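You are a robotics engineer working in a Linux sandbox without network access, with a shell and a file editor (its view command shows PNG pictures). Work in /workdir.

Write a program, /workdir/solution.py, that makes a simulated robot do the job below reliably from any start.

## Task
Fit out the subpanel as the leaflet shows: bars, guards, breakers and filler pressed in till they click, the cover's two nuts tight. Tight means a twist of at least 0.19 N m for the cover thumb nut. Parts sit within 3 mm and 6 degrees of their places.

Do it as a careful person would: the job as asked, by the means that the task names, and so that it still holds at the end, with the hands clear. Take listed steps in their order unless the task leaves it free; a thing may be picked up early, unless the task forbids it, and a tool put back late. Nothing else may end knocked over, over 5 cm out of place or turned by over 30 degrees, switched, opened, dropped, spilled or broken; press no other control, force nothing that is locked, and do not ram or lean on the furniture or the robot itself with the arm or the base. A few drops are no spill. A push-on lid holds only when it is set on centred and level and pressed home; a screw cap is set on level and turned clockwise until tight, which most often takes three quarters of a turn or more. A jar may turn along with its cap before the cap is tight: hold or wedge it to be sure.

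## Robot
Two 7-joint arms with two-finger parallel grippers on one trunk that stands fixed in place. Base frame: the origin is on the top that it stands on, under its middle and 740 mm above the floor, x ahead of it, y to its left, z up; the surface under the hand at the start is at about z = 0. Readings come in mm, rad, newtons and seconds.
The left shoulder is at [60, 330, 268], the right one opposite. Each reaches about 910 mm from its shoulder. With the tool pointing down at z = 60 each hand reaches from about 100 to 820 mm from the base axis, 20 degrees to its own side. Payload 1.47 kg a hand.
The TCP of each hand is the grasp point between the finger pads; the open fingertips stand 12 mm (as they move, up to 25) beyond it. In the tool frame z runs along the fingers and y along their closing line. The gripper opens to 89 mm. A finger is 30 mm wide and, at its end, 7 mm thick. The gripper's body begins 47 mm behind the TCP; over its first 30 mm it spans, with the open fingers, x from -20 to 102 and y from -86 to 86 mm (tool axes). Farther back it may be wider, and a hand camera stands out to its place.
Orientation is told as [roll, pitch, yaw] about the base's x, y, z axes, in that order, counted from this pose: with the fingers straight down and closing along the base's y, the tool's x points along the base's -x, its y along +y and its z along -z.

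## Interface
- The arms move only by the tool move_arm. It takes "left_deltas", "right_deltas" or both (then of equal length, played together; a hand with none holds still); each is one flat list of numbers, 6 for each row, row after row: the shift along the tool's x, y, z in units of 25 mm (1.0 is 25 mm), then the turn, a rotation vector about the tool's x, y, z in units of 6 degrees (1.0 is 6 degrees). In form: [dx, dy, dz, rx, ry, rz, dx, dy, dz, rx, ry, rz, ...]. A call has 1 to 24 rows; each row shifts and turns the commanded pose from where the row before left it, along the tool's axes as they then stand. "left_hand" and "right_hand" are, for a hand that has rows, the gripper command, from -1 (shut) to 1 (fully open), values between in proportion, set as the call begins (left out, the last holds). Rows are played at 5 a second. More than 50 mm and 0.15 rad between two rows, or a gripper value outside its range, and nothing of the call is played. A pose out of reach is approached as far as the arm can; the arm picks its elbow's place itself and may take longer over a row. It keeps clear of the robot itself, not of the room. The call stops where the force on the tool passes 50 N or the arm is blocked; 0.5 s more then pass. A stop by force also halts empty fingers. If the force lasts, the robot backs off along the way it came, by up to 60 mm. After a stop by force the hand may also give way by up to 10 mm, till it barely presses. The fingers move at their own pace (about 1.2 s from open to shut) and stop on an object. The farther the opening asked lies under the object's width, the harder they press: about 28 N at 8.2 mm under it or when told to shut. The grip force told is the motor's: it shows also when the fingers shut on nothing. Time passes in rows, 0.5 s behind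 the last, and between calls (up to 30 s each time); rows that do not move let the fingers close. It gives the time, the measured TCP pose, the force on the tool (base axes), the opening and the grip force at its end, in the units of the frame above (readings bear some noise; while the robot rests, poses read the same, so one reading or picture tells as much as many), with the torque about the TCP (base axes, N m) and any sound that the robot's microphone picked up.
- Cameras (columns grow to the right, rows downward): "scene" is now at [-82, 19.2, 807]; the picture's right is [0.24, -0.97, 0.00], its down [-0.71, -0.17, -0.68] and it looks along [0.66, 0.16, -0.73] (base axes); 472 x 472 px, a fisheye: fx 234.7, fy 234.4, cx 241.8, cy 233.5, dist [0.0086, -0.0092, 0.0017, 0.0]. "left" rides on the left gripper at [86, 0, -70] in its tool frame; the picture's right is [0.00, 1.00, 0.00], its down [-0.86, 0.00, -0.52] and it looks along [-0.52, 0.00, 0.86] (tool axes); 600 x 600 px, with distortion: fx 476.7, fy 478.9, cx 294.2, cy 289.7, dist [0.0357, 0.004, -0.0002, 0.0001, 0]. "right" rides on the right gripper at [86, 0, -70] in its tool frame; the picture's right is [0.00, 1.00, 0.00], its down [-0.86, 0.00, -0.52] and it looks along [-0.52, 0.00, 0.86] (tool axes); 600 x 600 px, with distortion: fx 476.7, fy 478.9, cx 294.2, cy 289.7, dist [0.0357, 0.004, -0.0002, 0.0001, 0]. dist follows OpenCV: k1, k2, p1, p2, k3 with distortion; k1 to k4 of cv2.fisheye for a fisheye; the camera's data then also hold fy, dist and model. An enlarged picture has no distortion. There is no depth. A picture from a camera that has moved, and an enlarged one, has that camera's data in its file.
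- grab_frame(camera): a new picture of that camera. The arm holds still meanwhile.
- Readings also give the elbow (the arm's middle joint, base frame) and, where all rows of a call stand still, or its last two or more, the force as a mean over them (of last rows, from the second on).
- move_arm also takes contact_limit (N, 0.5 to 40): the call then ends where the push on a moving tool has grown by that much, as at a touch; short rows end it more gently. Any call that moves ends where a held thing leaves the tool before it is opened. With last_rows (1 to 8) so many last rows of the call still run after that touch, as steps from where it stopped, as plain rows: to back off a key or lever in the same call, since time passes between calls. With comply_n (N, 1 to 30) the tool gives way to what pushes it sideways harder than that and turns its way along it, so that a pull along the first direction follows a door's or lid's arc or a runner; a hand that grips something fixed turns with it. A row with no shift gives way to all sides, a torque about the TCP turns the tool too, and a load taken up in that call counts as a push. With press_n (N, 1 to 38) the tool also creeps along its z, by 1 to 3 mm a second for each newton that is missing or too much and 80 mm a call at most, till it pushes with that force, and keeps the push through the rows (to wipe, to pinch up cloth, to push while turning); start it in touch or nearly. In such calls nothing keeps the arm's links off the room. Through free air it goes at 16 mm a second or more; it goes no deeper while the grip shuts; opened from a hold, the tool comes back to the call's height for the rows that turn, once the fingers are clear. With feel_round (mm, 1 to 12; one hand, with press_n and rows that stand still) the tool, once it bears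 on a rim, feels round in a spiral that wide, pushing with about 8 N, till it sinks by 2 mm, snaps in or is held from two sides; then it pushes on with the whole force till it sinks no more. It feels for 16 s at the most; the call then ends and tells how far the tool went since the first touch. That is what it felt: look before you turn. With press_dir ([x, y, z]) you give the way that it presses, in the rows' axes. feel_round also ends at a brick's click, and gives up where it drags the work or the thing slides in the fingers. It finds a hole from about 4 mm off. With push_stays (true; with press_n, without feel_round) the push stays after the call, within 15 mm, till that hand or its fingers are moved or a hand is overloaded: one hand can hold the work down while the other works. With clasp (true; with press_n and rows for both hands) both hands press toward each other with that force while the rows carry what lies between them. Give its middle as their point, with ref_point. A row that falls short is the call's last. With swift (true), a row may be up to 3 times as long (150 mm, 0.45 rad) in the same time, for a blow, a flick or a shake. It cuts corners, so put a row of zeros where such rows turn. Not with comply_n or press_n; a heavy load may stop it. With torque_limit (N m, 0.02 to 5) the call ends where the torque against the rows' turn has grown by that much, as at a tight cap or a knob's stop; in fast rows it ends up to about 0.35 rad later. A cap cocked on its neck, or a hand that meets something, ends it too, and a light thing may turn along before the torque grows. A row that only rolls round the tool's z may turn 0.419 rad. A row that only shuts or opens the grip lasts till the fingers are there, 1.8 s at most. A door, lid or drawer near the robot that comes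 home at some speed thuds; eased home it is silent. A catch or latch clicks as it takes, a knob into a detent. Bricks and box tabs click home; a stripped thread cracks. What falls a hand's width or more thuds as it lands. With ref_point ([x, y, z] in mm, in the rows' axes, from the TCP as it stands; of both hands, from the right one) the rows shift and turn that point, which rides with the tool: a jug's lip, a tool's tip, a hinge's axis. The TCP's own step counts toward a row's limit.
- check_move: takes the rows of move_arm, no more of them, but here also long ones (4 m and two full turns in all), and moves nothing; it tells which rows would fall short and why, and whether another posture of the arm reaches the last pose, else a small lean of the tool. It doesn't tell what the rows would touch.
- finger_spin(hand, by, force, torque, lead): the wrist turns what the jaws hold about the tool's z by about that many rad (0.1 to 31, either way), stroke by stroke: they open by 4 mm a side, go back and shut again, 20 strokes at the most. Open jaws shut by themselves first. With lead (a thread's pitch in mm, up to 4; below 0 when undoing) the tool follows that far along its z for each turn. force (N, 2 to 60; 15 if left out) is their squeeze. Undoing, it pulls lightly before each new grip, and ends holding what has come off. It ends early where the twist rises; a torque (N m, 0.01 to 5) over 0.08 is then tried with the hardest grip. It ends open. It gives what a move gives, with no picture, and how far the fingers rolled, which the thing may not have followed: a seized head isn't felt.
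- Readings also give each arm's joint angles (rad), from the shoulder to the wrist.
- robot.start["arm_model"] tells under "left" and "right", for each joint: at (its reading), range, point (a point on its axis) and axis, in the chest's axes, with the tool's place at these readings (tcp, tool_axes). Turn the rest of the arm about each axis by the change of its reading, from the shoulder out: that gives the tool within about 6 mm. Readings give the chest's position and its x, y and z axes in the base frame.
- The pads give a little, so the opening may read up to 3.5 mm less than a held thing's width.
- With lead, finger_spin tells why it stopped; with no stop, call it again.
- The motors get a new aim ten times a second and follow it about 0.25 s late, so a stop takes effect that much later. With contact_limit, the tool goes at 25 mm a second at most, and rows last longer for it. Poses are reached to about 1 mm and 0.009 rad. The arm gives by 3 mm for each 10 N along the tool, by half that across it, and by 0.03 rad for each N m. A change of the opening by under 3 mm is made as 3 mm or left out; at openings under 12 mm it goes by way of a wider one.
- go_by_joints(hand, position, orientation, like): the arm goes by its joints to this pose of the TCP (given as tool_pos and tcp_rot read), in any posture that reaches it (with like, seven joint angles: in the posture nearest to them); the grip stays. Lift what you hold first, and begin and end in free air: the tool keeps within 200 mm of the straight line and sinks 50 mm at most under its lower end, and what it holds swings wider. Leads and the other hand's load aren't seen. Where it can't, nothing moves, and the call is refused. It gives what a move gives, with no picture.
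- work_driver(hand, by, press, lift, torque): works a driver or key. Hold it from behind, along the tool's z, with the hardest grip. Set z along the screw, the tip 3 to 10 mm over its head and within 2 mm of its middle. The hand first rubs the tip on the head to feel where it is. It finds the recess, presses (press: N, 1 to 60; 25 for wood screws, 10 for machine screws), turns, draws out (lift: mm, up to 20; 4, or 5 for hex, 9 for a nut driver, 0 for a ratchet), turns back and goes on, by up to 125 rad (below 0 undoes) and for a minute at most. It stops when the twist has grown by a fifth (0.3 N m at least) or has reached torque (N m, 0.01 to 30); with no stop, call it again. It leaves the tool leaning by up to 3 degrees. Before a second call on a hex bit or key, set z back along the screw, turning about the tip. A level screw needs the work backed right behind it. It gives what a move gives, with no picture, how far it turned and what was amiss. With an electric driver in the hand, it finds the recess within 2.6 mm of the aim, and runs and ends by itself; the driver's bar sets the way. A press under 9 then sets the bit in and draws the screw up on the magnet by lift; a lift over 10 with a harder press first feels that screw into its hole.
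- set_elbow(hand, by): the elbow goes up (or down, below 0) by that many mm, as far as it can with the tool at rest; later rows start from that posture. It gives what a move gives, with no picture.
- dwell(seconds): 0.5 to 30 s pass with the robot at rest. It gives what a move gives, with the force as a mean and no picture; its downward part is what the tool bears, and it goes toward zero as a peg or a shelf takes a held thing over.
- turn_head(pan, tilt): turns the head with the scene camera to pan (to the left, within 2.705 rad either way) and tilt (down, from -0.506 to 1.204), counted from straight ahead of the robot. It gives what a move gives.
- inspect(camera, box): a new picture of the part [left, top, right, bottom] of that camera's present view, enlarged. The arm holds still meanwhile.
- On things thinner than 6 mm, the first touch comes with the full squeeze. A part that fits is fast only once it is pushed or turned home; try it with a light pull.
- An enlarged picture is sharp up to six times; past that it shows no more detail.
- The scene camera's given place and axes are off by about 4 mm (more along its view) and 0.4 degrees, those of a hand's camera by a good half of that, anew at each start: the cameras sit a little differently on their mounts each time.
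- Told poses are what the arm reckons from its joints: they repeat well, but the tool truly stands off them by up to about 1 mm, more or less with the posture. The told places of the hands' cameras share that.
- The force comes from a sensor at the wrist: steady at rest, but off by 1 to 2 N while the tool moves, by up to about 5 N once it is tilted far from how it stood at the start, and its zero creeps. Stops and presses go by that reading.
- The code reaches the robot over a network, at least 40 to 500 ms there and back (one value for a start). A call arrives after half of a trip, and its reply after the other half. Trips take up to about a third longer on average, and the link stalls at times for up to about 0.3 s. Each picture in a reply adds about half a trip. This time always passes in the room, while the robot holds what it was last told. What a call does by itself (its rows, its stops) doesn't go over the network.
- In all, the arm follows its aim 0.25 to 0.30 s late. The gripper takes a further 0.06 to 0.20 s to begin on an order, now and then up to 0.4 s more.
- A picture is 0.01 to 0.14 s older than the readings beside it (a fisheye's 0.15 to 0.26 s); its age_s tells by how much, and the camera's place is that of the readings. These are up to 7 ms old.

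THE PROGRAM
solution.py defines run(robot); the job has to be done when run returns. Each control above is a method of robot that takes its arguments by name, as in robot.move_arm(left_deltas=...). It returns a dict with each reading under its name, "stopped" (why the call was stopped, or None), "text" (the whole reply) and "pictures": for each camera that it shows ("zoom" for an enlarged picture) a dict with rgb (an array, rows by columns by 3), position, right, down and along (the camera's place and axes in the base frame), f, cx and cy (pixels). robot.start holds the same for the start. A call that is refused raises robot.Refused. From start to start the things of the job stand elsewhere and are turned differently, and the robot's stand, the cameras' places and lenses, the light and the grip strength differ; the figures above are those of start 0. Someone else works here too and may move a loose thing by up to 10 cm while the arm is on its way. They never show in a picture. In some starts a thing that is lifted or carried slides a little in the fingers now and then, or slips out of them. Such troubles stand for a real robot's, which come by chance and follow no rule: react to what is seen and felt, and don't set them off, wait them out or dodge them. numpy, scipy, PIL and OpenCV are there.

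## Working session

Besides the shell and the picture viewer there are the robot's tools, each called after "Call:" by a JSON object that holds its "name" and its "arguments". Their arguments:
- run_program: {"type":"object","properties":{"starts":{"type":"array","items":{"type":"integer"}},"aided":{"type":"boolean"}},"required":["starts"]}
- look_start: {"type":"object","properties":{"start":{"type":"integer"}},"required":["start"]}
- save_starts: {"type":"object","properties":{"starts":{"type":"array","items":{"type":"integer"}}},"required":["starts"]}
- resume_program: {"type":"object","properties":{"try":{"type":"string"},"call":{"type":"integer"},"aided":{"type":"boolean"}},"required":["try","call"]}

Start 0 reads:
clock: 0.0
left_tool_pos: [67.9, 730.3, 380.6]
left_tcp_rot: [0.0, 0.002, 0.0]
left_ft_force: [0.0, 0.0, 0.0]
left_torque: [0.0, 0.0, 0.0]
left_width: 89.0
left_grip_force: 0.0
left_joint angles: [-1.497, -0.25, -0.045, 1.864, -0.012, 1.527, 1.602]
left_elbow: [56.1, 308.8, 565.0]
right_tool_pos: [462.6, 17.0, 282.6]
right_tcp_rot: [0.0, 0.0, 0.0]
right_ft_force: [0.0, 0.0, 0.0]
right_torque: [0.0, 0.0, 0.0]
right_width: 89.0
right_grip_force: 0.1
right_joint angles: [0.511, 0.187, 0.222, 1.66, -0.042, 1.3, -2.4]
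right_elbow: [146.2, -269.0, 546.0]
chest position: [-0.0, 0.1, 268.0]
chest axes: [[1.0, -0.0002, 0.0], [0.0002, 1.0, 0.0], [0.0, 0.0, 1.0]]
head pan, tilt: [0.241, 0.824]
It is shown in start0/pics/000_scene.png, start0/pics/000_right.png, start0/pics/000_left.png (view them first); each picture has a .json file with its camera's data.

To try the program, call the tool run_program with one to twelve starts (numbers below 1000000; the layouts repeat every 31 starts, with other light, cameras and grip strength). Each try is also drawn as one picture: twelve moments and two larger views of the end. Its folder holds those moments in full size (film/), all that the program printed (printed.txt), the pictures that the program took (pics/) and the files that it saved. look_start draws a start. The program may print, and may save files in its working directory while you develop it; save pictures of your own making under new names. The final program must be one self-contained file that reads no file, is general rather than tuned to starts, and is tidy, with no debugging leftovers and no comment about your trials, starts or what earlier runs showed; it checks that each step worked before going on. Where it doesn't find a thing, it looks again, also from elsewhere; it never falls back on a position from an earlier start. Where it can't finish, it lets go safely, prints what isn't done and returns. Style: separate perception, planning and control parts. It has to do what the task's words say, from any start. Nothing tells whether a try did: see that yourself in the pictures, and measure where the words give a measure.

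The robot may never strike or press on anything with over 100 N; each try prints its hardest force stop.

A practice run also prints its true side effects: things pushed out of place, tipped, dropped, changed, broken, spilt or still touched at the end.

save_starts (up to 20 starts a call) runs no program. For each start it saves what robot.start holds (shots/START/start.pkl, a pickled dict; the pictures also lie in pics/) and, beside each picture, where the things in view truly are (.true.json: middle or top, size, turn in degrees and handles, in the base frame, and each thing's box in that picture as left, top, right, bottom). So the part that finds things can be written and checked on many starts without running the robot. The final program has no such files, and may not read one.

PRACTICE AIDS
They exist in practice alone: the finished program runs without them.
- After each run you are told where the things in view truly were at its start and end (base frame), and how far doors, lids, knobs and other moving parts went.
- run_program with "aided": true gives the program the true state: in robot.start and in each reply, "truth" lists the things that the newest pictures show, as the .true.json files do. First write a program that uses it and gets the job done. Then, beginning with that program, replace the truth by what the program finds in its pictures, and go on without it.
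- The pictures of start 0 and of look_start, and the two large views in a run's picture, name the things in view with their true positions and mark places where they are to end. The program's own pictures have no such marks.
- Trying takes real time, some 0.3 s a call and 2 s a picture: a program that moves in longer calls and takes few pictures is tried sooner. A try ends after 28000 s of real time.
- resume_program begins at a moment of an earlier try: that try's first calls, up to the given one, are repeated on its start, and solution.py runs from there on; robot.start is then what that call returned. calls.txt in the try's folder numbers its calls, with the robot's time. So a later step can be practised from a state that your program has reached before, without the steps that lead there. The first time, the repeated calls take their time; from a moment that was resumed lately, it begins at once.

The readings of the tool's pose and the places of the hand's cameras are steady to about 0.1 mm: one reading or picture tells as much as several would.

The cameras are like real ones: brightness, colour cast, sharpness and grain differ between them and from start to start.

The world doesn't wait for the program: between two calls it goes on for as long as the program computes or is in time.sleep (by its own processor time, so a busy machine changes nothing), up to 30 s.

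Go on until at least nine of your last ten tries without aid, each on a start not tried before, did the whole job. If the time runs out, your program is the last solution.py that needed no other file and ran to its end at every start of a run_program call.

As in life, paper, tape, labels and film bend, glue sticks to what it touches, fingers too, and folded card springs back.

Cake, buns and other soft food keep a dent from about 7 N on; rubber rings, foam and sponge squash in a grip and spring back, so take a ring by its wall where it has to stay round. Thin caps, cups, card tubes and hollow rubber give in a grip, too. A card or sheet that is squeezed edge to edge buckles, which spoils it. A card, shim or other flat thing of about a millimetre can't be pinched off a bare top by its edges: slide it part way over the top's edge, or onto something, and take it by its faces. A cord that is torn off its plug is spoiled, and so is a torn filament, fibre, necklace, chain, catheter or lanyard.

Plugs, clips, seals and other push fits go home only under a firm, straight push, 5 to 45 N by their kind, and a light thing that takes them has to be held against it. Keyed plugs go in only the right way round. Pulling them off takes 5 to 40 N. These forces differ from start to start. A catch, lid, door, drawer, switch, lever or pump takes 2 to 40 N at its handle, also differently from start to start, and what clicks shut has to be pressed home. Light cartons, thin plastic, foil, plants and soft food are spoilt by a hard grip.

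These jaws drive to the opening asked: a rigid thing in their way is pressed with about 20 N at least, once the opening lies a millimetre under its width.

```bash
cd /workdir; ls -laR . | head -50; cat start0/pics/*.json; nproc; free -g; python3 -c "import numpy, scipy, cv2, PIL; print(numpy.__version__, scipy.__version__, cv2.__version__, PIL.__version__)"; python3 --version
```

```text
.:
total 16
drwxr-xr-x  4 agent agent 4096 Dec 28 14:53 .
drwxr-xr-x 22 root  root  4096 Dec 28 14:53 ..
drwxr-xr-x  2 agent agent 4096 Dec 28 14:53 pics
drwxr-xr-x  3 agent agent 4096 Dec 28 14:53 start0

./pics:
total 8
drwxr-xr-x 2 agent agent 4096 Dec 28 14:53 .
drwxr-xr-x 4 agent agent 4096 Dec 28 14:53 ..

./start0:
total 12
drwxr-xr-x 3 agent agent 4096 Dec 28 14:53 .
drwxr-xr-x 4 agent agent 4096 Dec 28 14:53 ..
drwxr-xr-x 2 agent agent 4096 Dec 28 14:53 pics

./start0/pics:
total 1148
drwxr-xr-x 2 agent agent   4096 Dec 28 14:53 .
drwxr-xr-x 3 agent agent   4096 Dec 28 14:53 ..
-rw-r--r-- 1 agent agent    271 Jan  1  1970 000_left.json
-rw-r--r-- 1 agent agent 479182 Jan  1  1970 000_left.png
-rw-r--r-- 1 agent agent    263 Jan  1  1970 000_right.json
-rw-r--r-- 1 agent agent 369816 Jan  1  1970 000_right.png
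-rw-r--r-- 1 agent agent    266 Jan  1  1970 000_scene.json
-rw-r--r-- 1 agent agent 299912 Jan  1  1970 000_scene.png
{"position": [-18.2, 730.8, 450.3], "right": [-0.0021, 1.0, -0.0015], "down": [0.8562, 0.0026, 0.5166], "along": [0.5166, -0.0002, -0.8562], "f": 476.7, "cx": 294.2, "cy": 289.7, "fy": 478.9, "dist": [0.0357, 0.004, -0.0002, 0.0001, 0], "model": "radial", "age_s": 0.119}{"position": [376.5, 17.0, 353.8], "right": [-0.0012, 1.0, -0.002], "down": [0.856, 0.002, 0.517], "along": [0.517, -0.001, -0.856], "f": 476.7, "cx": 294.2, "cy": 289.7, "fy": 478.9, "dist": [0.0357, 0.004, -0.0002, 0.0001, 0], "model": "radial", "age_s": 0.106}{"position": [-82.0, 19.2, 807.0], "right": [0.238, -0.9713, 0.0], "down": [-0.7128, -0.1747, -0.6793], "along": [0.6597, 0.1617, -0.7339], "f": 234.7, "cx": 241.8, "cy": 233.5, "fy": 234.4, "dist": [0.0086, -0.0092, 0.0017, 0.0], "model": "fisheye", "age_s": 0.196}2
               total        used        free      shared  buff/cache   available
Mem:               3           0           3           0           0           3
Swap:              0           0           0
2.3.5 1.16.1 4.12.0 12.3.0
Python 3.13.15
```

View /workdir/start0/pics/000_scene.png

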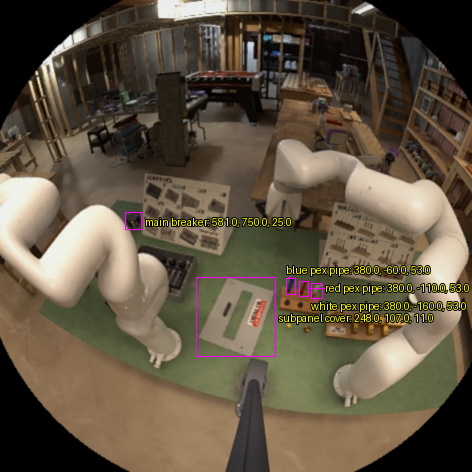

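View /workdir/start0/pics/000_right.png

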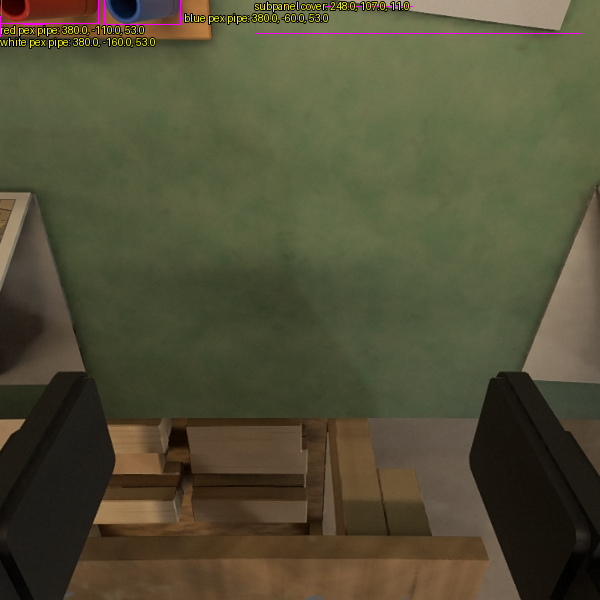

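View /workdir/start0/pics/000_left.png

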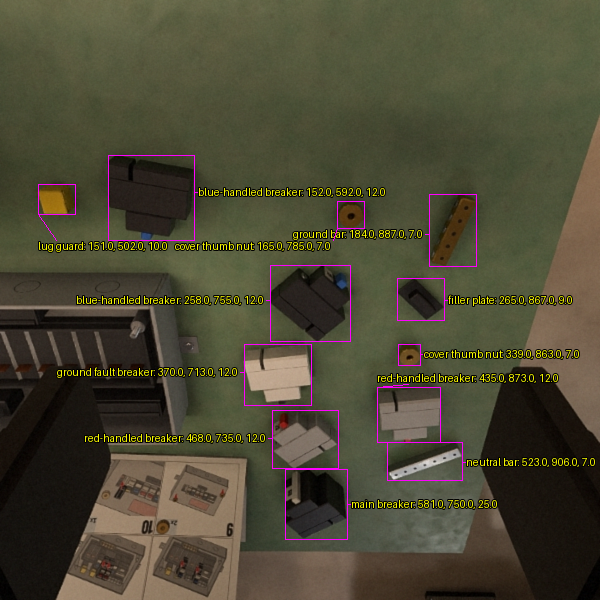

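Call:
{"name": "save_starts", "arguments": {"starts": [0,1,2,3,4,5,6,7,8,9,10,11,12,13,14,15,16,17,18,19]}}

```text
shots/0: start.pkl, pics/000_scene.true.json, pics/000_right.true.json, pics/000_left.true.json
shots/1: start.pkl, pics/000_scene.true.json, pics/000_right.true.json, pics/000_left.true.json
shots/2: start.pkl, pics/000_scene.true.json, pics/000_right.true.json, pics/000_left.true.json
shots/3: start.pkl, pics/000_scene.true.json, pics/000_right.true.json, pics/000_left.true.json
shots/4: start.pkl, pics/000_scene.true.json, pics/000_right.true.json, pics/000_left.true.json
shots/5: start.pkl, pics/000_scene.true.json, pics/000_right.true.json, pics/000_left.true.json
shots/6: start.pkl, pics/000_scene.true.json, pics/000_right.true.json, pics/000_left.true.json
shots/7: start.pkl, pics/000_scene.true.json, pics/000_right.true.json, pics/000_left.true.json
shots/8: start.pkl, pics/000_scene.true.json, pics/000_right.true.json, pics/000_left.true.json
shots/9: start.pkl, pics/000_scene.true.json, pics/000_right.true.json, pics/000_left.true.json
shots/10: start.pkl, pics/000_scene.true.json, pics/000_right.true.json, pics/000_left.true.json
shots/11: start.pkl, pics/000_scene.true.json, pics/000_right.true.json, pics/000_left.true.json
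shots/12: start.pkl, pics/000_scene.true.json, pics/000_right.true.json, pics/000_left.true.json
shots/13: start.pkl, pics/000_scene.true.json, pics/000_right.true.json, pics/000_left.true.json
shots/14: start.pkl, pics/000_scene.true.json, pics/000_right.true.json, pics/000_left.true.json
shots/15: start.pkl, pics/000_scene.true.json, pics/000_right.true.json, pics/000_left.true.json
shots/16: start.pkl, pics/000_scene.true.json, pics/000_right.true.json, pics/000_left.true.json
shots/17: start.pkl, pics/000_scene.true.json, pics/000_right.true.json, pics/000_left.true.json
shots/18: start.pkl, pics/000_scene.true.json, pics/000_right.true.json, pics/000_left.true.json
shots/19: start.pkl, pics/000_scene.true.json, pics/000_right.true.json, pics/000_left.true.json
```

Call:
{"name": "look_start", "arguments": {"start": 1}}

```text
clock: 0.0
left_tool_pos: [68.9, 730.6, 276.4]
left_tcp_rot: [0.002, 0.0, -0.002]
left_ft_force: [0.0, 0.0, 0.0]
left_torque: [0.0, 0.0, 0.0]
left_width: 88.8
left_grip_force: 0.0
left_joint angles: [-1.497, -0.258, -0.045, 2.171, -0.012, 1.229, 1.602]
left_elbow: [55.9, 306.1, 565.1]
right_tool_pos: [384.9, 73.3, 324.7]
right_tcp_rot: [0.0, 0.0, 0.002]
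right_ft_force: [0.0, 0.0, 0.0]
right_torque: [0.0, 0.0, 0.0]
right_width: 88.8
right_grip_force: 0.1
right_joint angles: [0.831, 0.134, 0.068, 1.6, -0.009, 1.407, -2.244]
right_elbow: [119.0, -260.1, 551.1]
chest position: [-0.0, 0.1, 268.1]
chest axes: [[1.0, 0.0, 0.0], [0.0, 1.0, 0.0], [0.0, 0.0, 1.0]]
head pan, tilt: [0.737, 0.801]
pictures: runs/002_start1/pics/000_scene.png, runs/002_start1/pics/000_right.png, runs/002_start1/pics/000_left.png
```

```bash
cd /workdir; ls -R shots/0 runs; for f in shots/0/pics/*.true.json; do echo $f; cat $f; echo; done; python3 -c "
import pickle
d=pickle.load(open('shots/0/start.pkl','rb'))
for k,v in d.items():
    if k=='pictures':
        for c,p in v.items():
            print(c,{kk:(vv.shape if hasattr(vv,'shape') else vv) for kk,vv in p.items()})
    else: print(k,repr(v))
"
```

```text
runs:
002_start1

runs/002_start1:
pics

runs/002_start1/pics:
000_left.json
000_left.png
000_right.json
000_right.png
000_scene.json
000_scene.png

shots/0:
pics
start.pkl

shots/0/pics:
000_left.json
000_left.png
000_left.true.json
000_right.json
000_right.png
000_right.true.json
000_scene.json
000_scene.png
000_scene.true.json
shots/0/pics/000_left.true.json
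{"time_s": 0.0, "things": [{"name": "subpanel cover", "centre": [248.0, 107.0, 11.0], "size": [274.0, 194.0, 22.0], "yaw": 173.0, "tilt": 0, "foot_top_z": [0.0, 22.0]}, {"name": "neutral bar", "centre": [523.0, 906.0, 7.0], "size": [100.0, 13.0, 16.0], "yaw": 120.0, "tilt": 90, "foot_top_z": [0.0, 13.0], "box": [387, 442, 462, 480]}, {"name": "ground bar", "centre": [184.0, 887.0, 7.0], "size": [72.0, 13.0, 16.0], "yaw": -15.0, "tilt": 90, "foot_top_z": [0.0, 13.0], "box": [429, 194, 476, 266]}, {"name": "lug guard", "centre": [151.0, 502.0, 10.0], "size": [22.0, 22.0, 19.0], "yaw": -180.0, "tilt": 0, "foot_top_z": [0.0, 19.0], "box": [38, 184, 75, 214]}, {"name": "main breaker", "centre": [581.0, 750.0, 25.0], "size": [50.0, 72.0, 73.0], "yaw": -119.0, "tilt": 90, "foot_top_z": [0.0, 50.0], "box": [285, 469, 347, 539]}, {"name": "blue-handled breaker", "centre": [258.0, 755.0, 12.0], "size": [24.0, 72.0, 73.0], "yaw": 158.0, "tilt": 90, "foot_top_z": [0.0, 24.0], "box": [270, 265, 350, 341]}, {"name": "red-handled breaker", "centre": [435.0, 873.0, 12.0], "size": [24.0, 72.0, 73.0], "yaw": 31.0, "tilt": 90, "foot_top_z": [0.0, 24.0], "box": [377, 387, 440, 442]}, {"name": "red-handled breaker", "centre": [468.0, 735.0, 12.0], "size": [24.0, 72.0, 73.0], "yaw": -117.0, "tilt": 90, "foot_top_z": [0.0, 24.0], "box": [272, 410, 338, 468]}, {"name": "blue-handled breaker", "centre": [152.0, 592.0, 12.0], "size": [24.0, 72.0, 73.0], "yaw": 13.0, "tilt": 90, "foot_top_z": [0.0, 24.0], "box": [108, 155, 194, 240]}, {"name": "ground fault breaker", "centre": [370.0, 713.0, 12.0], "size": [24.0, 72.0, 73.0], "yaw": 31.0, "tilt": 90, "foot_top_z": [0.0, 24.0], "box": [244, 344, 311, 405]}, {"name": "filler plate", "centre": [265.0, 867.0, 9.0], "size": [24.0, 52.0, 18.0], "yaw": -45.0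, "tilt": 0, "foot_top_z": [0.0, 18.0], "box": [397, 278, 444, 320]}, {"name": "cover thumb nut", "centre": [339.0, 863.0, 7.0], "size": [22.0, 22.0, 14.0], "yaw": -178.0, "tilt": 0, "foot_top_z": [0.0, 14.0], "box": [398, 344, 420, 365]}, {"name": "cover thumb nut", "centre": [165.0, 785.0, 7.0], "size": [22.0, 22.0, 14.0], "yaw": -43.0, "tilt": 0, "foot_top_z": [0.0, 14.0], "box": [337, 201, 364, 228]}, {"name": "blue pex pipe", "centre": [380.0, -60.0, 53.0], "size": [15.0, 15.0, 90.0], "yaw": -90.0, "tilt": 0, "foot_top_z": [8.0, 98.0]}, {"name": "red pex pipe", "centre": [380.0, -110.0, 53.0], "size": [15.0, 15.0, 90.0], "yaw": -90.0, "tilt": 0, "foot_top_z": [8.0, 98.0]}, {"name": "white pex pipe", "centre": [380.0, -160.0, 53.0], "size": [15.0, 15.0, 90.0], "yaw": -90.0, "tilt": 0, "foot_top_z": [8.0, 98.0]}]}
shots/0/pics/000_right.true.json
{"time_s": 0.0, "things": [{"name": "subpanel cover", "centre": [248.0, 107.0, 11.0], "size": [274.0, 194.0, 22.0], "yaw": 173.0, "tilt": 0, "foot_top_z": [0.0, 22.0], "box": [255, -27, 581, 33]}, {"name": "neutral bar", "centre": [523.0, 906.0, 7.0], "size": [100.0, 13.0, 16.0], "yaw": 120.0, "tilt": 90, "foot_top_z": [0.0, 13.0]}, {"name": "ground bar", "centre": [184.0, 887.0, 7.0], "size": [72.0, 13.0, 16.0], "yaw": -15.0, "tilt": 90, "foot_top_z": [0.0, 13.0]}, {"name": "lug guard", "centre": [151.0, 502.0, 10.0], "size": [22.0, 22.0, 19.0], "yaw": -180.0, "tilt": 0, "foot_top_z": [0.0, 19.0]}, {"name": "main breaker", "centre": [581.0, 750.0, 25.0], "size": [50.0, 72.0, 73.0], "yaw": -119.0, "tilt": 90, "foot_top_z": [0.0, 50.0]}, {"name": "blue-handled breaker", "centre": [258.0, 755.0, 12.0], "size": [24.0, 72.0, 73.0], "yaw": 158.0, "tilt": 90, "foot_top_z": [0.0, 24.0]}, {"name": "red-handled breaker", "centre": [435.0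, 873.0, 12.0], "size": [24.0, 72.0, 73.0], "yaw": 31.0, "tilt": 90, "foot_top_z": [0.0, 24.0]}, {"name": "red-handled breaker", "centre": [468.0, 735.0, 12.0], "size": [24.0, 72.0, 73.0], "yaw": -117.0, "tilt": 90, "foot_top_z": [0.0, 24.0]}, {"name": "blue-handled breaker", "centre": [152.0, 592.0, 12.0], "size": [24.0, 72.0, 73.0], "yaw": 13.0, "tilt": 90, "foot_top_z": [0.0, 24.0]}, {"name": "ground fault breaker", "centre": [370.0, 713.0, 12.0], "size": [24.0, 72.0, 73.0], "yaw": 31.0, "tilt": 90, "foot_top_z": [0.0, 24.0]}, {"name": "filler plate", "centre": [265.0, 867.0, 9.0], "size": [24.0, 52.0, 18.0], "yaw": -45.0, "tilt": 0, "foot_top_z": [0.0, 18.0]}, {"name": "cover thumb nut", "centre": [339.0, 863.0, 7.0], "size": [22.0, 22.0, 14.0], "yaw": -178.0, "tilt": 0, "foot_top_z": [0.0, 14.0]}, {"name": "cover thumb nut", "centre": [165.0, 785.0, 7.0], "size": [22.0, 22.0, 14.0], "yaw": -43.0, "tilt": 0, "foot_top_z": [0.0, 14.0]}, {"name": "blue pex pipe", "centre": [380.0, -60.0, 53.0], "size": [15.0, 15.0, 90.0], "yaw": -90.0, "tilt": 0, "foot_top_z": [8.0, 98.0], "box": [104, -19, 180, 24]}, {"name": "red pex pipe", "centre": [380.0, -110.0, 53.0], "size": [15.0, 15.0, 90.0], "yaw": -90.0, "tilt": 0, "foot_top_z": [8.0, 98.0], "box": [-9, -22, 98, 23]}, {"name": "white pex pipe", "centre": [380.0, -160.0, 53.0], "size": [15.0, 15.0, 90.0], "yaw": -90.0, "tilt": 0, "foot_top_z": [8.0, 98.0], "box": [-22, -20, 1, 16]}]}
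shots/0/pics/000_scene.true.json
{"time_s": 0.0, "things": [{"name": "subpanel cover", "centre": [248.0, 107.0, 11.0], "size": [274.0, 194.0, 22.0], "yaw": 173.0, "tilt": 0, "foot_top_z": [0.0, 22.0], "box": [196, 277, 275, 356]}, {"name": "neutral bar", "centre": [523.0, 906.0, 7.0], "size": [100.0, 13.0, 16.0], "yaw": 120.0, "tilt": 90, "foot_top_z": [0.0, 13.0]}, {"name": "ground bar", "centre": [184.0, 887.0, 7.0], "size": [72.0, 13.0, 16.0], "yaw": -15.0, "tilt": 90, "foot_top_z": [0.0, 13.0]}, {"name": "lug guard", "centre": [151.0, 502.0, 10.0], "size": [22.0, 22.0, 19.0], "yaw": -180.0, "tilt": 0, "foot_top_z": [0.0, 19.0]}, {"name": "main breaker", "centre": [581.0, 750.0, 25.0], "size": [50.0, 72.0, 73.0], "yaw": -119.0, "tilt": 90, "foot_top_z": [0.0, 50.0], "box": [125, 212, 141, 229]}, {"name": "blue-handled breaker", "centre": [258.0, 755.0, 12.0], "size": [24.0, 72.0, 73.0], "yaw": 158.0, "tilt": 90, "foot_top_z": [0.0, 24.0]}, {"name": "red-handled breaker", "centre": [435.0, 873.0, 12.0], "size": [24.0, 72.0, 73.0], "yaw": 31.0, "tilt": 90, "foot_top_z": [0.0, 24.0]}, {"name": "red-handled breaker", "centre": [468.0, 735.0, 12.0], "size": [24.0, 72.0, 73.0], "yaw": -117.0, "tilt": 90, "foot_top_z": [0.0, 24.0]}, {"name": "blue-handled breaker", "centre": [152.0, 592.0, 12.0], "size": [24.0, 72.0, 73.0], "yaw": 13.0, "tilt": 90, "foot_top_z": [0.0, 24.0]}, {"name": "ground fault breaker", "centre": [370.0, 713.0, 12.0], "size": [24.0, 72.0, 73.0], "yaw": 31.0, "tilt": 90, "foot_top_z": [0.0, 24.0]}, {"name": "filler plate", "centre": [265.0, 867.0, 9.0], "size": [24.0, 52.0, 18.0], "yaw": -45.0, "tilt": 0, "foot_top_z": [0.0, 18.0]}, {"name": "cover thumb nut", "centre": [339.0, 863.0, 7.0], "size": [22.0, 22.0, 14.0], "yaw": -178.0, "tilt": 0, "foot_top_z":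 [0.0, 14.0]}, {"name": "cover thumb nut", "centre": [165.0, 785.0, 7.0], "size": [22.0, 22.0, 14.0], "yaw": -43.0, "tilt": 0, "foot_top_z": [0.0, 14.0]}, {"name": "blue pex pipe", "centre": [380.0, -60.0, 53.0], "size": [15.0, 15.0, 90.0], "yaw": -90.0, "tilt": 0, "foot_top_z": [8.0, 98.0], "box": [286, 278, 295, 294]}, {"name": "red pex pipe", "centre": [380.0, -110.0, 53.0], "size": [15.0, 15.0, 90.0], "yaw": -90.0, "tilt": 0, "foot_top_z": [8.0, 98.0], "box": [299, 281, 308, 296]}, {"name": "white pex pipe", "centre": [380.0, -160.0, 53.0], "size": [15.0, 15.0, 90.0], "yaw": -90.0, "tilt": 0, "foot_top_z": [8.0, 98.0], "box": [311, 283, 322, 298]}]}
stopped None
text 'clock: 0.0\nleft_tool_pos: [67.9, 730.3, 380.6]\nleft_tcp_rot: [0.0, 0.002, 0.0]\nleft_ft_force: [0.0, 0.0, 0.0]\nleft_torque: [0.0, 0.0, 0.0]\nleft_width: 89.0\nleft_grip_force: 0.0\nleft_joint angles: [-1.497, -0.25, -0.045, 1.864, -0.012, 1.527, 1.602]\nleft_elbow: [56.1, 308.8, 565.0]\nright_tool_pos: [462.6, 17.0, 282.6]\nright_tcp_rot: [0.0, 0.0, 0.0]\nright_ft_force: [0.0, 0.0, 0.0]\nright_torque: [0.0, 0.0, 0.0]\nright_width: 89.0\nright_grip_force: 0.1\nright_joint angles: [0.511, 0.187, 0.222, 1.66, -0.042, 1.3, -2.4]\nright_elbow: [146.2, -269.0, 546.0]\nchest position: [-0.0, 0.1, 268.0]\nchest axes: [[1.0, -0.0002, 0.0], [0.0002, 1.0, 0.0], [0.0, 0.0, 1.0]]\nhead pan, tilt: [0.241, 0.824]'
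clock 0.0
left_tool_pos [67.9, 730.3, 380.6]
left_tcp_rot [0.0, 0.002, 0.0]
left_ft_force [0.0, 0.0, 0.0]
left_torque [0.0, 0.0, 0.0]
left_width 89.0
left_grip_force 0.0
left_joint angles [-1.497, -0.25, -0.045, 1.864, -0.012, 1.527, 1.602]
left_elbow [56.1, 308.8, 565.0]
right_tool_pos [462.6, 17.0, 282.6]
right_tcp_rot [0.0, 0.0, 0.0]
right_ft_force [0.0, 0.0, 0.0]
right_torque [0.0, 0.0, 0.0]
right_width 89.0
right_grip_force 0.1
right_joint angles [0.511, 0.187, 0.222, 1.66, -0.042, 1.3, -2.4]
right_elbow [146.2, -269.0, 546.0]
chest position [-0.0, 0.1, 268.0]
chest axes [[1.0, -0.0002, 0.0], [0.0002, 1.0, 0.0], [0.0, 0.0, 1.0]]
head pan, tilt [0.241, 0.824]
scene {'position': (3,), 'right': (3,), 'down': (3,), 'along': (3,), 'f': 234.7, 'cx': 241.8, 'cy': 233.5, 'fy': 234.4, 'dist': (4,), 'model': 'fisheye', 'age_s': 0.196, 'rgb': (472, 472, 3)}
right {'position': (3,), 'right': (3,), 'down': (3,), 'along': (3,), 'f': 476.7, 'cx': 294.2, 'cy': 289.7, 'fy': 478.9, 'dist': (5,), 'model': 'radial', 'age_s': 0.106, 'rgb': (600, 600, 3)}
left {'position': (3,), 'right': (3,), 'down': (3,), 'along': (3,), 'f': 476.7, 'cx': 294.2, 'cy': 289.7, 'fy': 478.9, 'dist': (5,), 'model': 'radial', 'age_s': 0.119, 'rgb': (600, 600, 3)}
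arm_model {'left': {'at': [-1.49697, -0.24906, -0.0452, 1.86331, -0.01204, 1.52716, 1.60221], 'range': [[-3.05433, 3.05433], [-2.02458, 2.05949], [-3.05433, 3.05433], [-0.05236, 3.15905], [-3.05433, 3.05433], [-1.65806, 3.10669], [-3.05433, 3.05433]], 'point': [[60.0, 330.0, 0.0], [60.0, 330.0, 0.0], [54.7, 258.0, 284.0], [56.1, 308.8, 296.9], [65.8, 654.3, 359.4], [65.8, 654.3, 359.4], [68.0, 730.2, 262.4]], 'axis': [[0.0, 0.0, -1.0], [-0.9973, 0.0738, 0.0], [0.0182, 0.2458, -0.9691], [-0.9995, 0.0301, -0.0111], [-0.0306, -0.9986, 0.0436], [-0.9995, 0.0306, 0.001], [0.001, -0.0001, 1.0]], 'slides': [False, False, False, False, False, False, False], 'tcp': [67.9, 730.2, 112.6], 'tool_axes': [[-1.0, -0.0008, 0.001], [-0.0008, 1.0, 0.0001], [-0.001, 0.0001, -1.0]]}, 'right': {'at': [0.51208, 0.18692, 0.22166, 1.65981, -0.04241, 1.3001, -2.39983], 'range': [[-3.05433, 3.05433], [-2.02458, 2.05949], [-3.05433, 3.05433], [-0.05236, 3.15905], [-3.05433, 3.05433], [-1.65806, 3.10669], [-3.05433, 3.05433]], 'point': [[60.0, -330.0, 0.0], [60.0, -330.0, 0.0], [107.4, -303.3, 287.9], [145.7, -268.6, 278.4], [406.5, -34.2, 261.3], [406.5, -34.2, 261.3], [462.6, 17.1, 164.3]], 'axis': [[0.0, 0.0, 1.0], [-0.49, 0.8717, 0.0], [0.1619, 0.091, 0.9826], [-0.6664, 0.7445, 0.0408], [0.7106, 0.6507, -0.2678], [-0.6753, 0.7375, 0.0], [-0.0003, -0.0003, -1.0]], 'slides': [False, False, False, False, False, False, False], 'tcp': [462.5, 17.1, 14.5], 'tool_axes': [[-1.0, 0.0004, 0.0003], [0.0004, 1.0, -0.0003], [-0.0003, -0.0003, -1.0]]}}
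```

View /workdir/runs/002_start1/pics/000_scene.png

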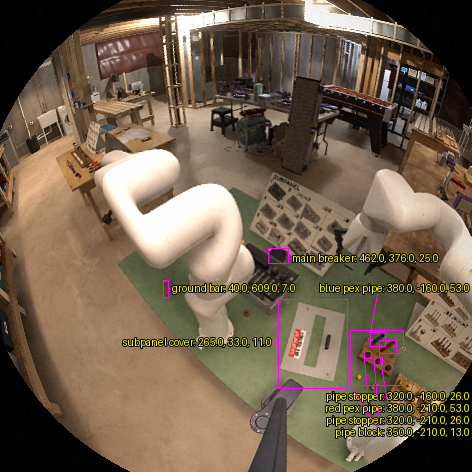

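View /workdir/runs/002_start1/pics/000_left.png

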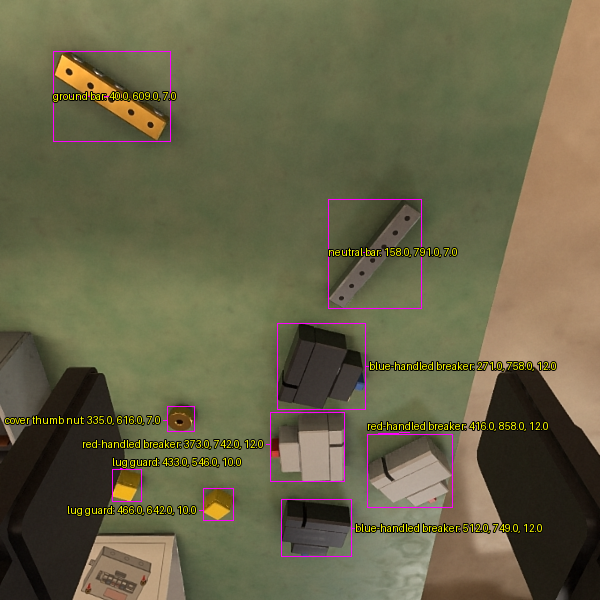

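Call:
{"name": "save_starts", "arguments": {"starts": [20,21,22,23,24,25,26,27,28,29,30]}}

```text
shots/20: start.pkl, pics/000_scene.true.json, pics/000_right.true.json, pics/000_left.true.json
shots/21: start.pkl, pics/000_scene.true.json, pics/000_right.true.json, pics/000_left.true.json
shots/22: start.pkl, pics/000_scene.true.json, pics/000_right.true.json, pics/000_left.true.json
shots/23: start.pkl, pics/000_scene.true.json, pics/000_right.true.json, pics/000_left.true.json
shots/24: start.pkl, pics/000_scene.true.json, pics/000_right.true.json, pics/000_left.true.json
shots/25: start.pkl, pics/000_scene.true.json, pics/000_right.true.json, pics/000_left.true.json
shots/26: start.pkl, pics/000_scene.true.json, pics/000_right.true.json, pics/000_left.true.json
shots/27: start.pkl, pics/000_scene.true.json, pics/000_right.true.json, pics/000_left.true.json
shots/28: start.pkl, pics/000_scene.true.json, pics/000_right.true.json, pics/000_left.true.json
shots/29: start.pkl, pics/000_scene.true.json, pics/000_right.true.json, pics/000_left.true.json
shots/30: start.pkl, pics/000_scene.true.json, pics/000_right.true.json, pics/000_left.true.json
```

```bash
cd /workdir; cat > dev_list.py <<'E'
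import json,pickle,sys
for s in range(31):
    try:
        d=pickle.load(open(f'shots/{s}/start.pkl','rb'))
    except Exception as e: continue
    t=json.load(open(f'shots/{s}/pics/000_scene.true.json'))['things']
    print('==',s,d['left_tool_pos'],d['right_tool_pos'],d['head pan, tilt'],d['chest position'],d['pictures']['scene']['position'])
    for o in t:
        if 'pex' in o['name'] or 'pipe' in o['name']: continue
        print('   ',o['name'],o['centre'],o['yaw'],o['tilt'],{k:v for k,v in o.items() if k not in('name','centre','yaw','tilt','size','foot_top_z','box')} or '')
E
python3 dev_list.py | head -150
```

```text
== 0 [67.9, 730.3, 380.6] [462.6, 17.0, 282.6] [0.241, 0.824] [-0.0, 0.1, 268.0] [-82.   19.2 807. ]
    subpanel cover [248.0, 107.0, 11.0] 173.0 0 
    neutral bar [523.0, 906.0, 7.0] 120.0 90 
    ground bar [184.0, 887.0, 7.0] -15.0 90 
    lug guard [151.0, 502.0, 10.0] -180.0 0 
    main breaker [581.0, 750.0, 25.0] -119.0 90 
    blue-handled breaker [258.0, 755.0, 12.0] 158.0 90 
    red-handled breaker [435.0, 873.0, 12.0] 31.0 90 
    red-handled breaker [468.0, 735.0, 12.0] -117.0 90 
    blue-handled breaker [152.0, 592.0, 12.0] 13.0 90 
    ground fault breaker [370.0, 713.0, 12.0] 31.0 90 
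    filler plate [265.0, 867.0, 9.0] -45.0 0 
    cover thumb nut [339.0, 863.0, 7.0] -178.0 0 
    cover thumb nut [165.0, 785.0, 7.0] -43.0 0 
== 1 [68.9, 730.6, 276.4] [384.9, 73.3, 324.7] [0.737, 0.801] [-0.0, 0.1, 268.1] [-99.7  54.7 808.9]
    subpanel cover [265.0, 33.0, 11.0] 22.0 0 
    neutral bar [158.0, 791.0, 7.0] 147.0 90 
    ground bar [40.0, 609.0, 7.0] -124.0 90 
    lug guard [466.0, 642.0, 10.0] -134.0 0 
    lug guard [433.0, 546.0, 10.0] -27.0 0 
    main breaker [462.0, 376.0, 25.0] 172.0 90 
    blue-handled breaker [512.0, 749.0, 12.0] 13.0 90 
    red-handled breaker [373.0, 742.0, 12.0] -64.0 90 
    red-handled breaker [416.0, 858.0, 12.0] 61.0 90 
    blue-handled breaker [271.0, 758.0, 12.0] 97.0 90 
    cover thumb nut [335.0, 616.0, 7.0] 174.0 0 
== 2 [356.8, 531.6, 320.1] [388.4, 50.0, 343.0] [-0.087, 0.838] [-0.1, -0.1, 268.1] [-80.6  -6.9 806. ]
    subpanel cover [328.0, -303.0, 11.0] 30.0 0 
    neutral bar [604.0, 394.0, 7.0] -90.0 90 
    ground bar [25.0, 98.0, 7.0] -51.0 90 
    lug guard [311.0, 220.0, 10.0] -44.0 0 
    lug guard [482.0, 221.0, 10.0] -99.0 0 
    main breaker [482.0, 132.0, 25.0] 66.0 90 
    blue-handled breaker [424.0, 347.0, 12.0] 119.0 90 
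    red-handled breaker [277.0, 399.0, 12.0] -119.0 90 
    red-handled breaker [434.0, 484.0, 12.0] -157.0 90 
    blue-handled breaker [321.0, 519.0, 12.0] -68.0 90 
    ground fault breaker [487.0, -3.0, 12.0] -122.0 90 
    cover thumb nut [217.0, 307.0, 7.0] 114.0 0 
    cover thumb nut [376.0, 199.0, 7.0] -11.0 0 
    subpanel leaflet [634.0, 30.0, 133.0] -90.0 0 
== 3 [419.2, 271.8, 330.3] [459.8, -55.2, 348.9] [0.229, 1.14] [0.1, 0.0, 267.8] [-100.7   13.9  784.6]
    subpanel cover [287.0, -370.0, 11.0] -168.0 0 
    neutral bar [334.0, 186.0, 7.0] -69.0 90 
    ground bar [476.0, 26.0, 7.0] -124.0 90 
    lug guard [183.0, 19.0, 10.0] 153.0 0 
    lug guard [487.0, 386.0, 10.0] 178.0 0 
    main breaker [466.0, 164.0, 25.0] -29.0 90 
    blue-handled breaker [444.0, 282.0, 12.0] -156.0 90 
    red-handled breaker [308.0, 407.0, 12.0] 15.0 90 
    red-handled breaker [470.0, -89.0, 12.0] 97.0 90 
    blue-handled breaker [39.0, 200.0, 12.0] 161.0 90 
    ground fault breaker [627.0, 287.0, 12.0] 167.0 90 
    filler plate [144.0, 121.0, 9.0] 64.0 0 
    subpanel leaflet [634.0, -20.0, 133.0] -90.0 0 
== 4 [68.8, 730.5, 324.1] [388.4, 46.8, 314.9] [0.56, 0.939] [0.0, 0.1, 268.0] [-97.3  39.3 798. ]
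    subpanel cover [281.0, 89.0, 11.0] 79.0 0 
    neutral bar [46.0, 450.0, 7.0] 62.0 90 
    ground bar [248.0, 604.0, 7.0] 0.0 90 
    lug guard [168.0, 551.0, 10.0] 154.0 0 
    main breaker [378.0, 652.0, 25.0] -156.0 90 
    blue-handled breaker [192.0, 849.0, 12.0] 19.0 90 
    red-handled breaker [294.0, 803.0, 37.0] 150.0 0 
    red-handled breaker [36.0, 684.0, 12.0] -126.0 90 
    blue-handled breaker [520.0, 715.0, 12.0] 157.0 90 
    ground fault breaker [400.0, 843.0, 12.0] -45.0 90 
    filler plate [421.0, 745.0, 9.0] -120.0 0 
    cover thumb nut [20.0, 812.0, 7.0] -103.0 0 
    cover thumb nut [317.0, 720.0, 7.0] 90.0 0 
== 5 [68.7, 730.2, 380.4] [390.2, 35.1, 337.3] [0.314, 0.726] [-0.0, -0.2, 268.0] [-79.3  26.2 815.2]
    subpanel cover [303.0, -96.0, 11.0] -177.0 0 
    neutral bar [575.0, 579.0, 7.0] 170.0 90 
    ground bar [148.0, 345.0, 7.0] -88.0 90 
    lug guard [200.0, 350.0, 10.0] -152.0 0 
    lug guard [405.0, 627.0, 10.0] 125.0 0 
    main breaker [158.0, 658.0, 25.0] 59.0 90 
    blue-handled breaker [459.0, 340.0, 12.0] 153.0 90 
    red-handled breaker [97.0, 448.0, 12.0] -9.0 90 
    red-handled breaker [416.0, 488.0, 12.0] 15.0 90 
    blue-handled breaker [537.0, 689.0, 12.0] -94.0 90 
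    ground fault breaker [277.0, 480.0, 12.0] 13.0 90 
    filler plate [42.0, 664.0, 9.0] 158.0 0 
    cover thumb nut [501.0, 258.0, 7.0] -36.0 0 
    cover thumb nut [375.0, 723.0, 7.0] 118.0 0 
    subpanel leaflet [634.0, 280.0, 133.0] -90.0 0 
== 6 [68.4, 730.4, 335.1] [389.9, 37.0, 278.7] [1.023, 1.154] [-0.2, -0.2, 268.0] [-128.8   51.1  783.8]
    subpanel cover [299.0, 71.0, 11.0] -176.0 0 
    neutral bar [173.0, 638.0, 7.0] 48.0 90 
    ground bar [409.0, 814.0, 7.0] 146.0 90 
    lug guard [-1.0, 643.0, 10.0] 2.0 0 
    lug guard [28.0, 701.0, 10.0] 180.0 0 
    main breaker [384.0, 714.0, 25.0] -70.0 90 
    blue-handled breaker [295.0, 598.0, 14.0] 66.0 93 
    red-handled breaker [121.0, 478.0, 12.0] -37.0 90 
    red-handled breaker [421.0, 486.0, 12.0] -154.0 90 
    blue-handled breaker [396.0, 600.0, 12.0] 174.0 90 
    ground fault breaker [561.0, 828.0, 12.0] 12.0 90 
    filler plate [53.0, 802.0, 9.0] -153.0 0 
    cover thumb nut [216.0, 762.0, 7.0] 124.0 0 
    cover thumb nut [256.0, 711.0, 7.0] 168.0 0 
== 7 [393.6, 347.4, 283.0] [490.2, -28.9, 317.8] [-0.253, 1.201] [0.2, 0.2, 268.0] [-105.4  -14.1  781. ]
    subpanel cover [334.0, -336.0, 11.0] -172.0 0 
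    neutral bar [331.0, 458.0, 7.0] 168.0 90 
    ground bar [362.0, 125.0, 7.0] -36.0 90 
    lug guard [206.0, -37.0, 10.0] -38.0 0 
    lug guard [277.0, 158.0, 10.0] 2.0 0 
    main breaker [542.0, 347.0, 25.0] -101.0 90 
    blue-handled breaker [420.0, 326.0, 12.0] 114.0 90 
    red-handled breaker [382.0, 216.0, 12.0] 7.0 90 
    red-handled breaker [115.0, 198.0, 12.0] 54.0 90 
    blue-handled breaker [496.0, 220.0, 12.0] -22.0 90 
    ground fault breaker [493.0, 83.0, 12.0] 58.0 90 
    filler plate [294.0, 257.0, 9.0] -32.0 0 
    subpanel leaflet [634.0, -20.0, 133.0] -90.0 0 
== 8 [415.1, 434.7, 363.0] [317.3, 45.2, 366.3] [0.29, 0.892] [0.0, -0.1, 268.1] [-86.4  21.9 801.6]
    subpanel cover [347.0, -243.0, 11.0] 166.0 0 
    neutral bar [169.0, 283.0, 7.0] 39.0 90 
    ground bar [480.0, 63.0, 7.0] 12.0 90 
    lug guard [392.0, 239.0, 10.0] 122.0 0 
    lug guard [349.0, 462.0, 10.0] 142.0 0 
    main breaker [480.0, 156.0, 25.0] -23.0 90 
    blue-handled breaker [364.0, 326.0, 12.0] -152.0 90 
    red-handled breaker [579.0, 381.0, 12.0] 120.0 90 
    blue-handled breaker [436.0, 469.0, 12.0] 48.0 90 
    ground fault breaker [144.0, 179.0, 12.0] 164.0 90 
    filler plate [460.0, 373.0, 9.0] 108.0 0 
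    cover thumb nut [267.0, 283.0, 7.0] -180.0 0 
    subpanel leaflet [634.0, 80.0, 133.0] -90.0 0 
== 9 [68.4, 730.3, 351.3] [461.2, 40.7, 343.5] [0.862, 1.087] [0.0, -0.1, 267.9] [-118.    48.9  787.8]
    subpanel cover [220.0, 88.0, 11.0] 162.0 0 
    neutral bar [293.0, 671.0, 7.0] -87.0 90 
    ground bar [486.0, 366.0, 7.0] 173.0 90 
    lug guard [424.0, 706.0, 10.0] 74.0 0 
    lug guard [198.0, 684.0, 10.0] -169.0 0 
    main breaker [494.0, 639.0, 25.0] 114.0 90 
    blue-handled breaker [265.0, 556.0, 12.0] -82.0 90 
    red-handled breaker [395.0, 785.0, 12.0] -155.0 90 
    red-handled breaker [440.0, 534.0, 12.0] 158.0 90 
    blue-handled breaker [152.0, 818.0, 12.0] -18.0 90 
    ground fault breaker [573.0, 746.0, 12.0] 92.0 90 
    filler plate [124.0, 552.0, 9.0] 171.0 0 
    cover thumb nut [40.0, 511.0, 7.0] 140.0 0 
== 10 [68.4, 730.3, 380.0] [318.8, 29.9, 377.8] [0.738, 0.944] [-0.1, -0.1, 267.9] [-105.5   49.7  797.8]
    subpanel cover [461.0, 6.0, 11.0] -7.0 0 
    neutral bar [130.0, 599.0, 7.0] -55.0 90 
    ground bar [164.0, 345.0, 7.0] 12.0 90 
    lug guard [407.0, 547.0, 10.0] 163.0 0 
    lug guard [510.0, 847.0, 10.0] 30.0 0 
    main breaker [461.0, 626.0, 25.0] 39.0 90 
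    blue-handled breaker [343.0, 742.0, 12.0] 116.0 90 Traceback (most recent call last):
  File "/workdir/dev_list.py", line 7, in <module>
    print('==',s,d['left_tool_pos'],d['right_tool_pos'],d['head pan, tilt'],d['chest position'],d['pictures']['scene']['position'])
    ~~~~~^^^^^^^^^^^^^^^^^^^^^^^^^^^^^^^^^^^^^^^^^^^^^^^^^^^^^^^^^^^^^^^^^^^^^^^^^^^^^^^^^^^^^^^^^^^^^^^^^^^^^^^^^^^^^^^^^^^^^^^^^^
BrokenPipeError: [Errno 32] Broken pipe
```

```bash
cd /workdir; cat > dev_list2.py <<'E'
import json,pickle,sys,collections
import numpy as np
import matplotlib
E
python3 -c "import matplotlib; print(matplotlib.__version__)"; pip list 2>/dev/null
cat > dev_list2.py <<'E'
import json,pickle,sys,collections
import numpy as np
names=collections.Counter()
for s in range(31):
    t=json.load(open(f'shots/{s}/pics/000_scene.true.json'))['things']
    odd=[]
    for o in t:
        names[(o['name'],tuple(o['size']))]+=1
        if 'breaker' in o['name'] and abs(o['tilt']-90)>1 or ' bar' in o['name'] and abs(o['tilt']-90)>1 or (('guard' in o['name'] or 'filler' in o['name'] or 'nut' in o['name'] or 'cover' in o['name']) and o['tilt']>1):
            odd.append((o['name'],o['centre'],o['tilt']))
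    print(s,odd)
for k,v in names.items(): print(k,v)
E
python3 dev_list2.py
python3 - <<'E'
from PIL import Image
ims=[Image.open(f'/workdir/shots/{s}/pics/000_scene.png') for s in range(2,14)]
W=Image.new('RGB',(472*4,472*3))
for i,im in enumerate(ims): W.paste(im,(472*(i%4),472*(i//4)))
W.save('/tmp/m.png')
E
```

```text
0 []
1 []
2 []
3 []
4 [('red-handled breaker', [294.0, 803.0, 37.0], 0)]
5 []
6 [('blue-handled breaker', [295.0, 598.0, 14.0], 93)]
7 []
8 []
9 []
10 []
11 []
12 []
13 [('blue-handled breaker', [463.0, 214.0, 37.0], 0)]
14 []
15 []
16 []
17 []
18 [('red-handled breaker', [220.0, -12.0, 37.0], 0)]
19 []
20 [('red-handled breaker', [343.0, 448.0, 37.0], 0)]
21 []
22 []
23 [('main breaker', [535.0, 654.0, 37.0], 0)]
24 []
25 []
26 []
27 [('neutral bar', [280.0, 593.0, 8.0], 0)]
28 [('ground fault breaker', [485.0, -73.0, 37.0], 0)]
29 []
30 []
('subpanel cover', (274.0, 194.0, 22.0)) 31
('neutral bar', (100.0, 13.0, 16.0)) 29
('ground bar', (72.0, 13.0, 16.0)) 30
('lug guard', (22.0, 22.0, 19.0)) 56
('main breaker', (50.0, 72.0, 73.0)) 31
('blue-handled breaker', (24.0, 72.0, 73.0)) 62
('red-handled breaker', (24.0, 72.0, 73.0)) 61
('ground fault breaker', (24.0, 72.0, 73.0)) 29
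('filler plate', (24.0, 52.0, 18.0)) 25
('cover thumb nut', (22.0, 22.0, 14.0)) 40
('blue pex pipe', (15.0, 15.0, 90.0)) 15
('red pex pipe', (15.0, 15.0, 90.0)) 9
('white pex pipe', (15.0, 15.0, 90.0)) 2
('pipe stopper', (21.0, 21.0, 27.0)) 4
('pipe block', (150.0, 100.0, 26.0)) 2
('subpanel leaflet', (420.0, 193.0, 265.0)) 21Traceback (most recent call last):
  File "<string>", line 1, in <module>
    import matplotlib; print(matplotlib.__version__)
    ^^^^^^^^^^^^^^^^^
ModuleNotFoundError: No module named 'matplotlib'
```

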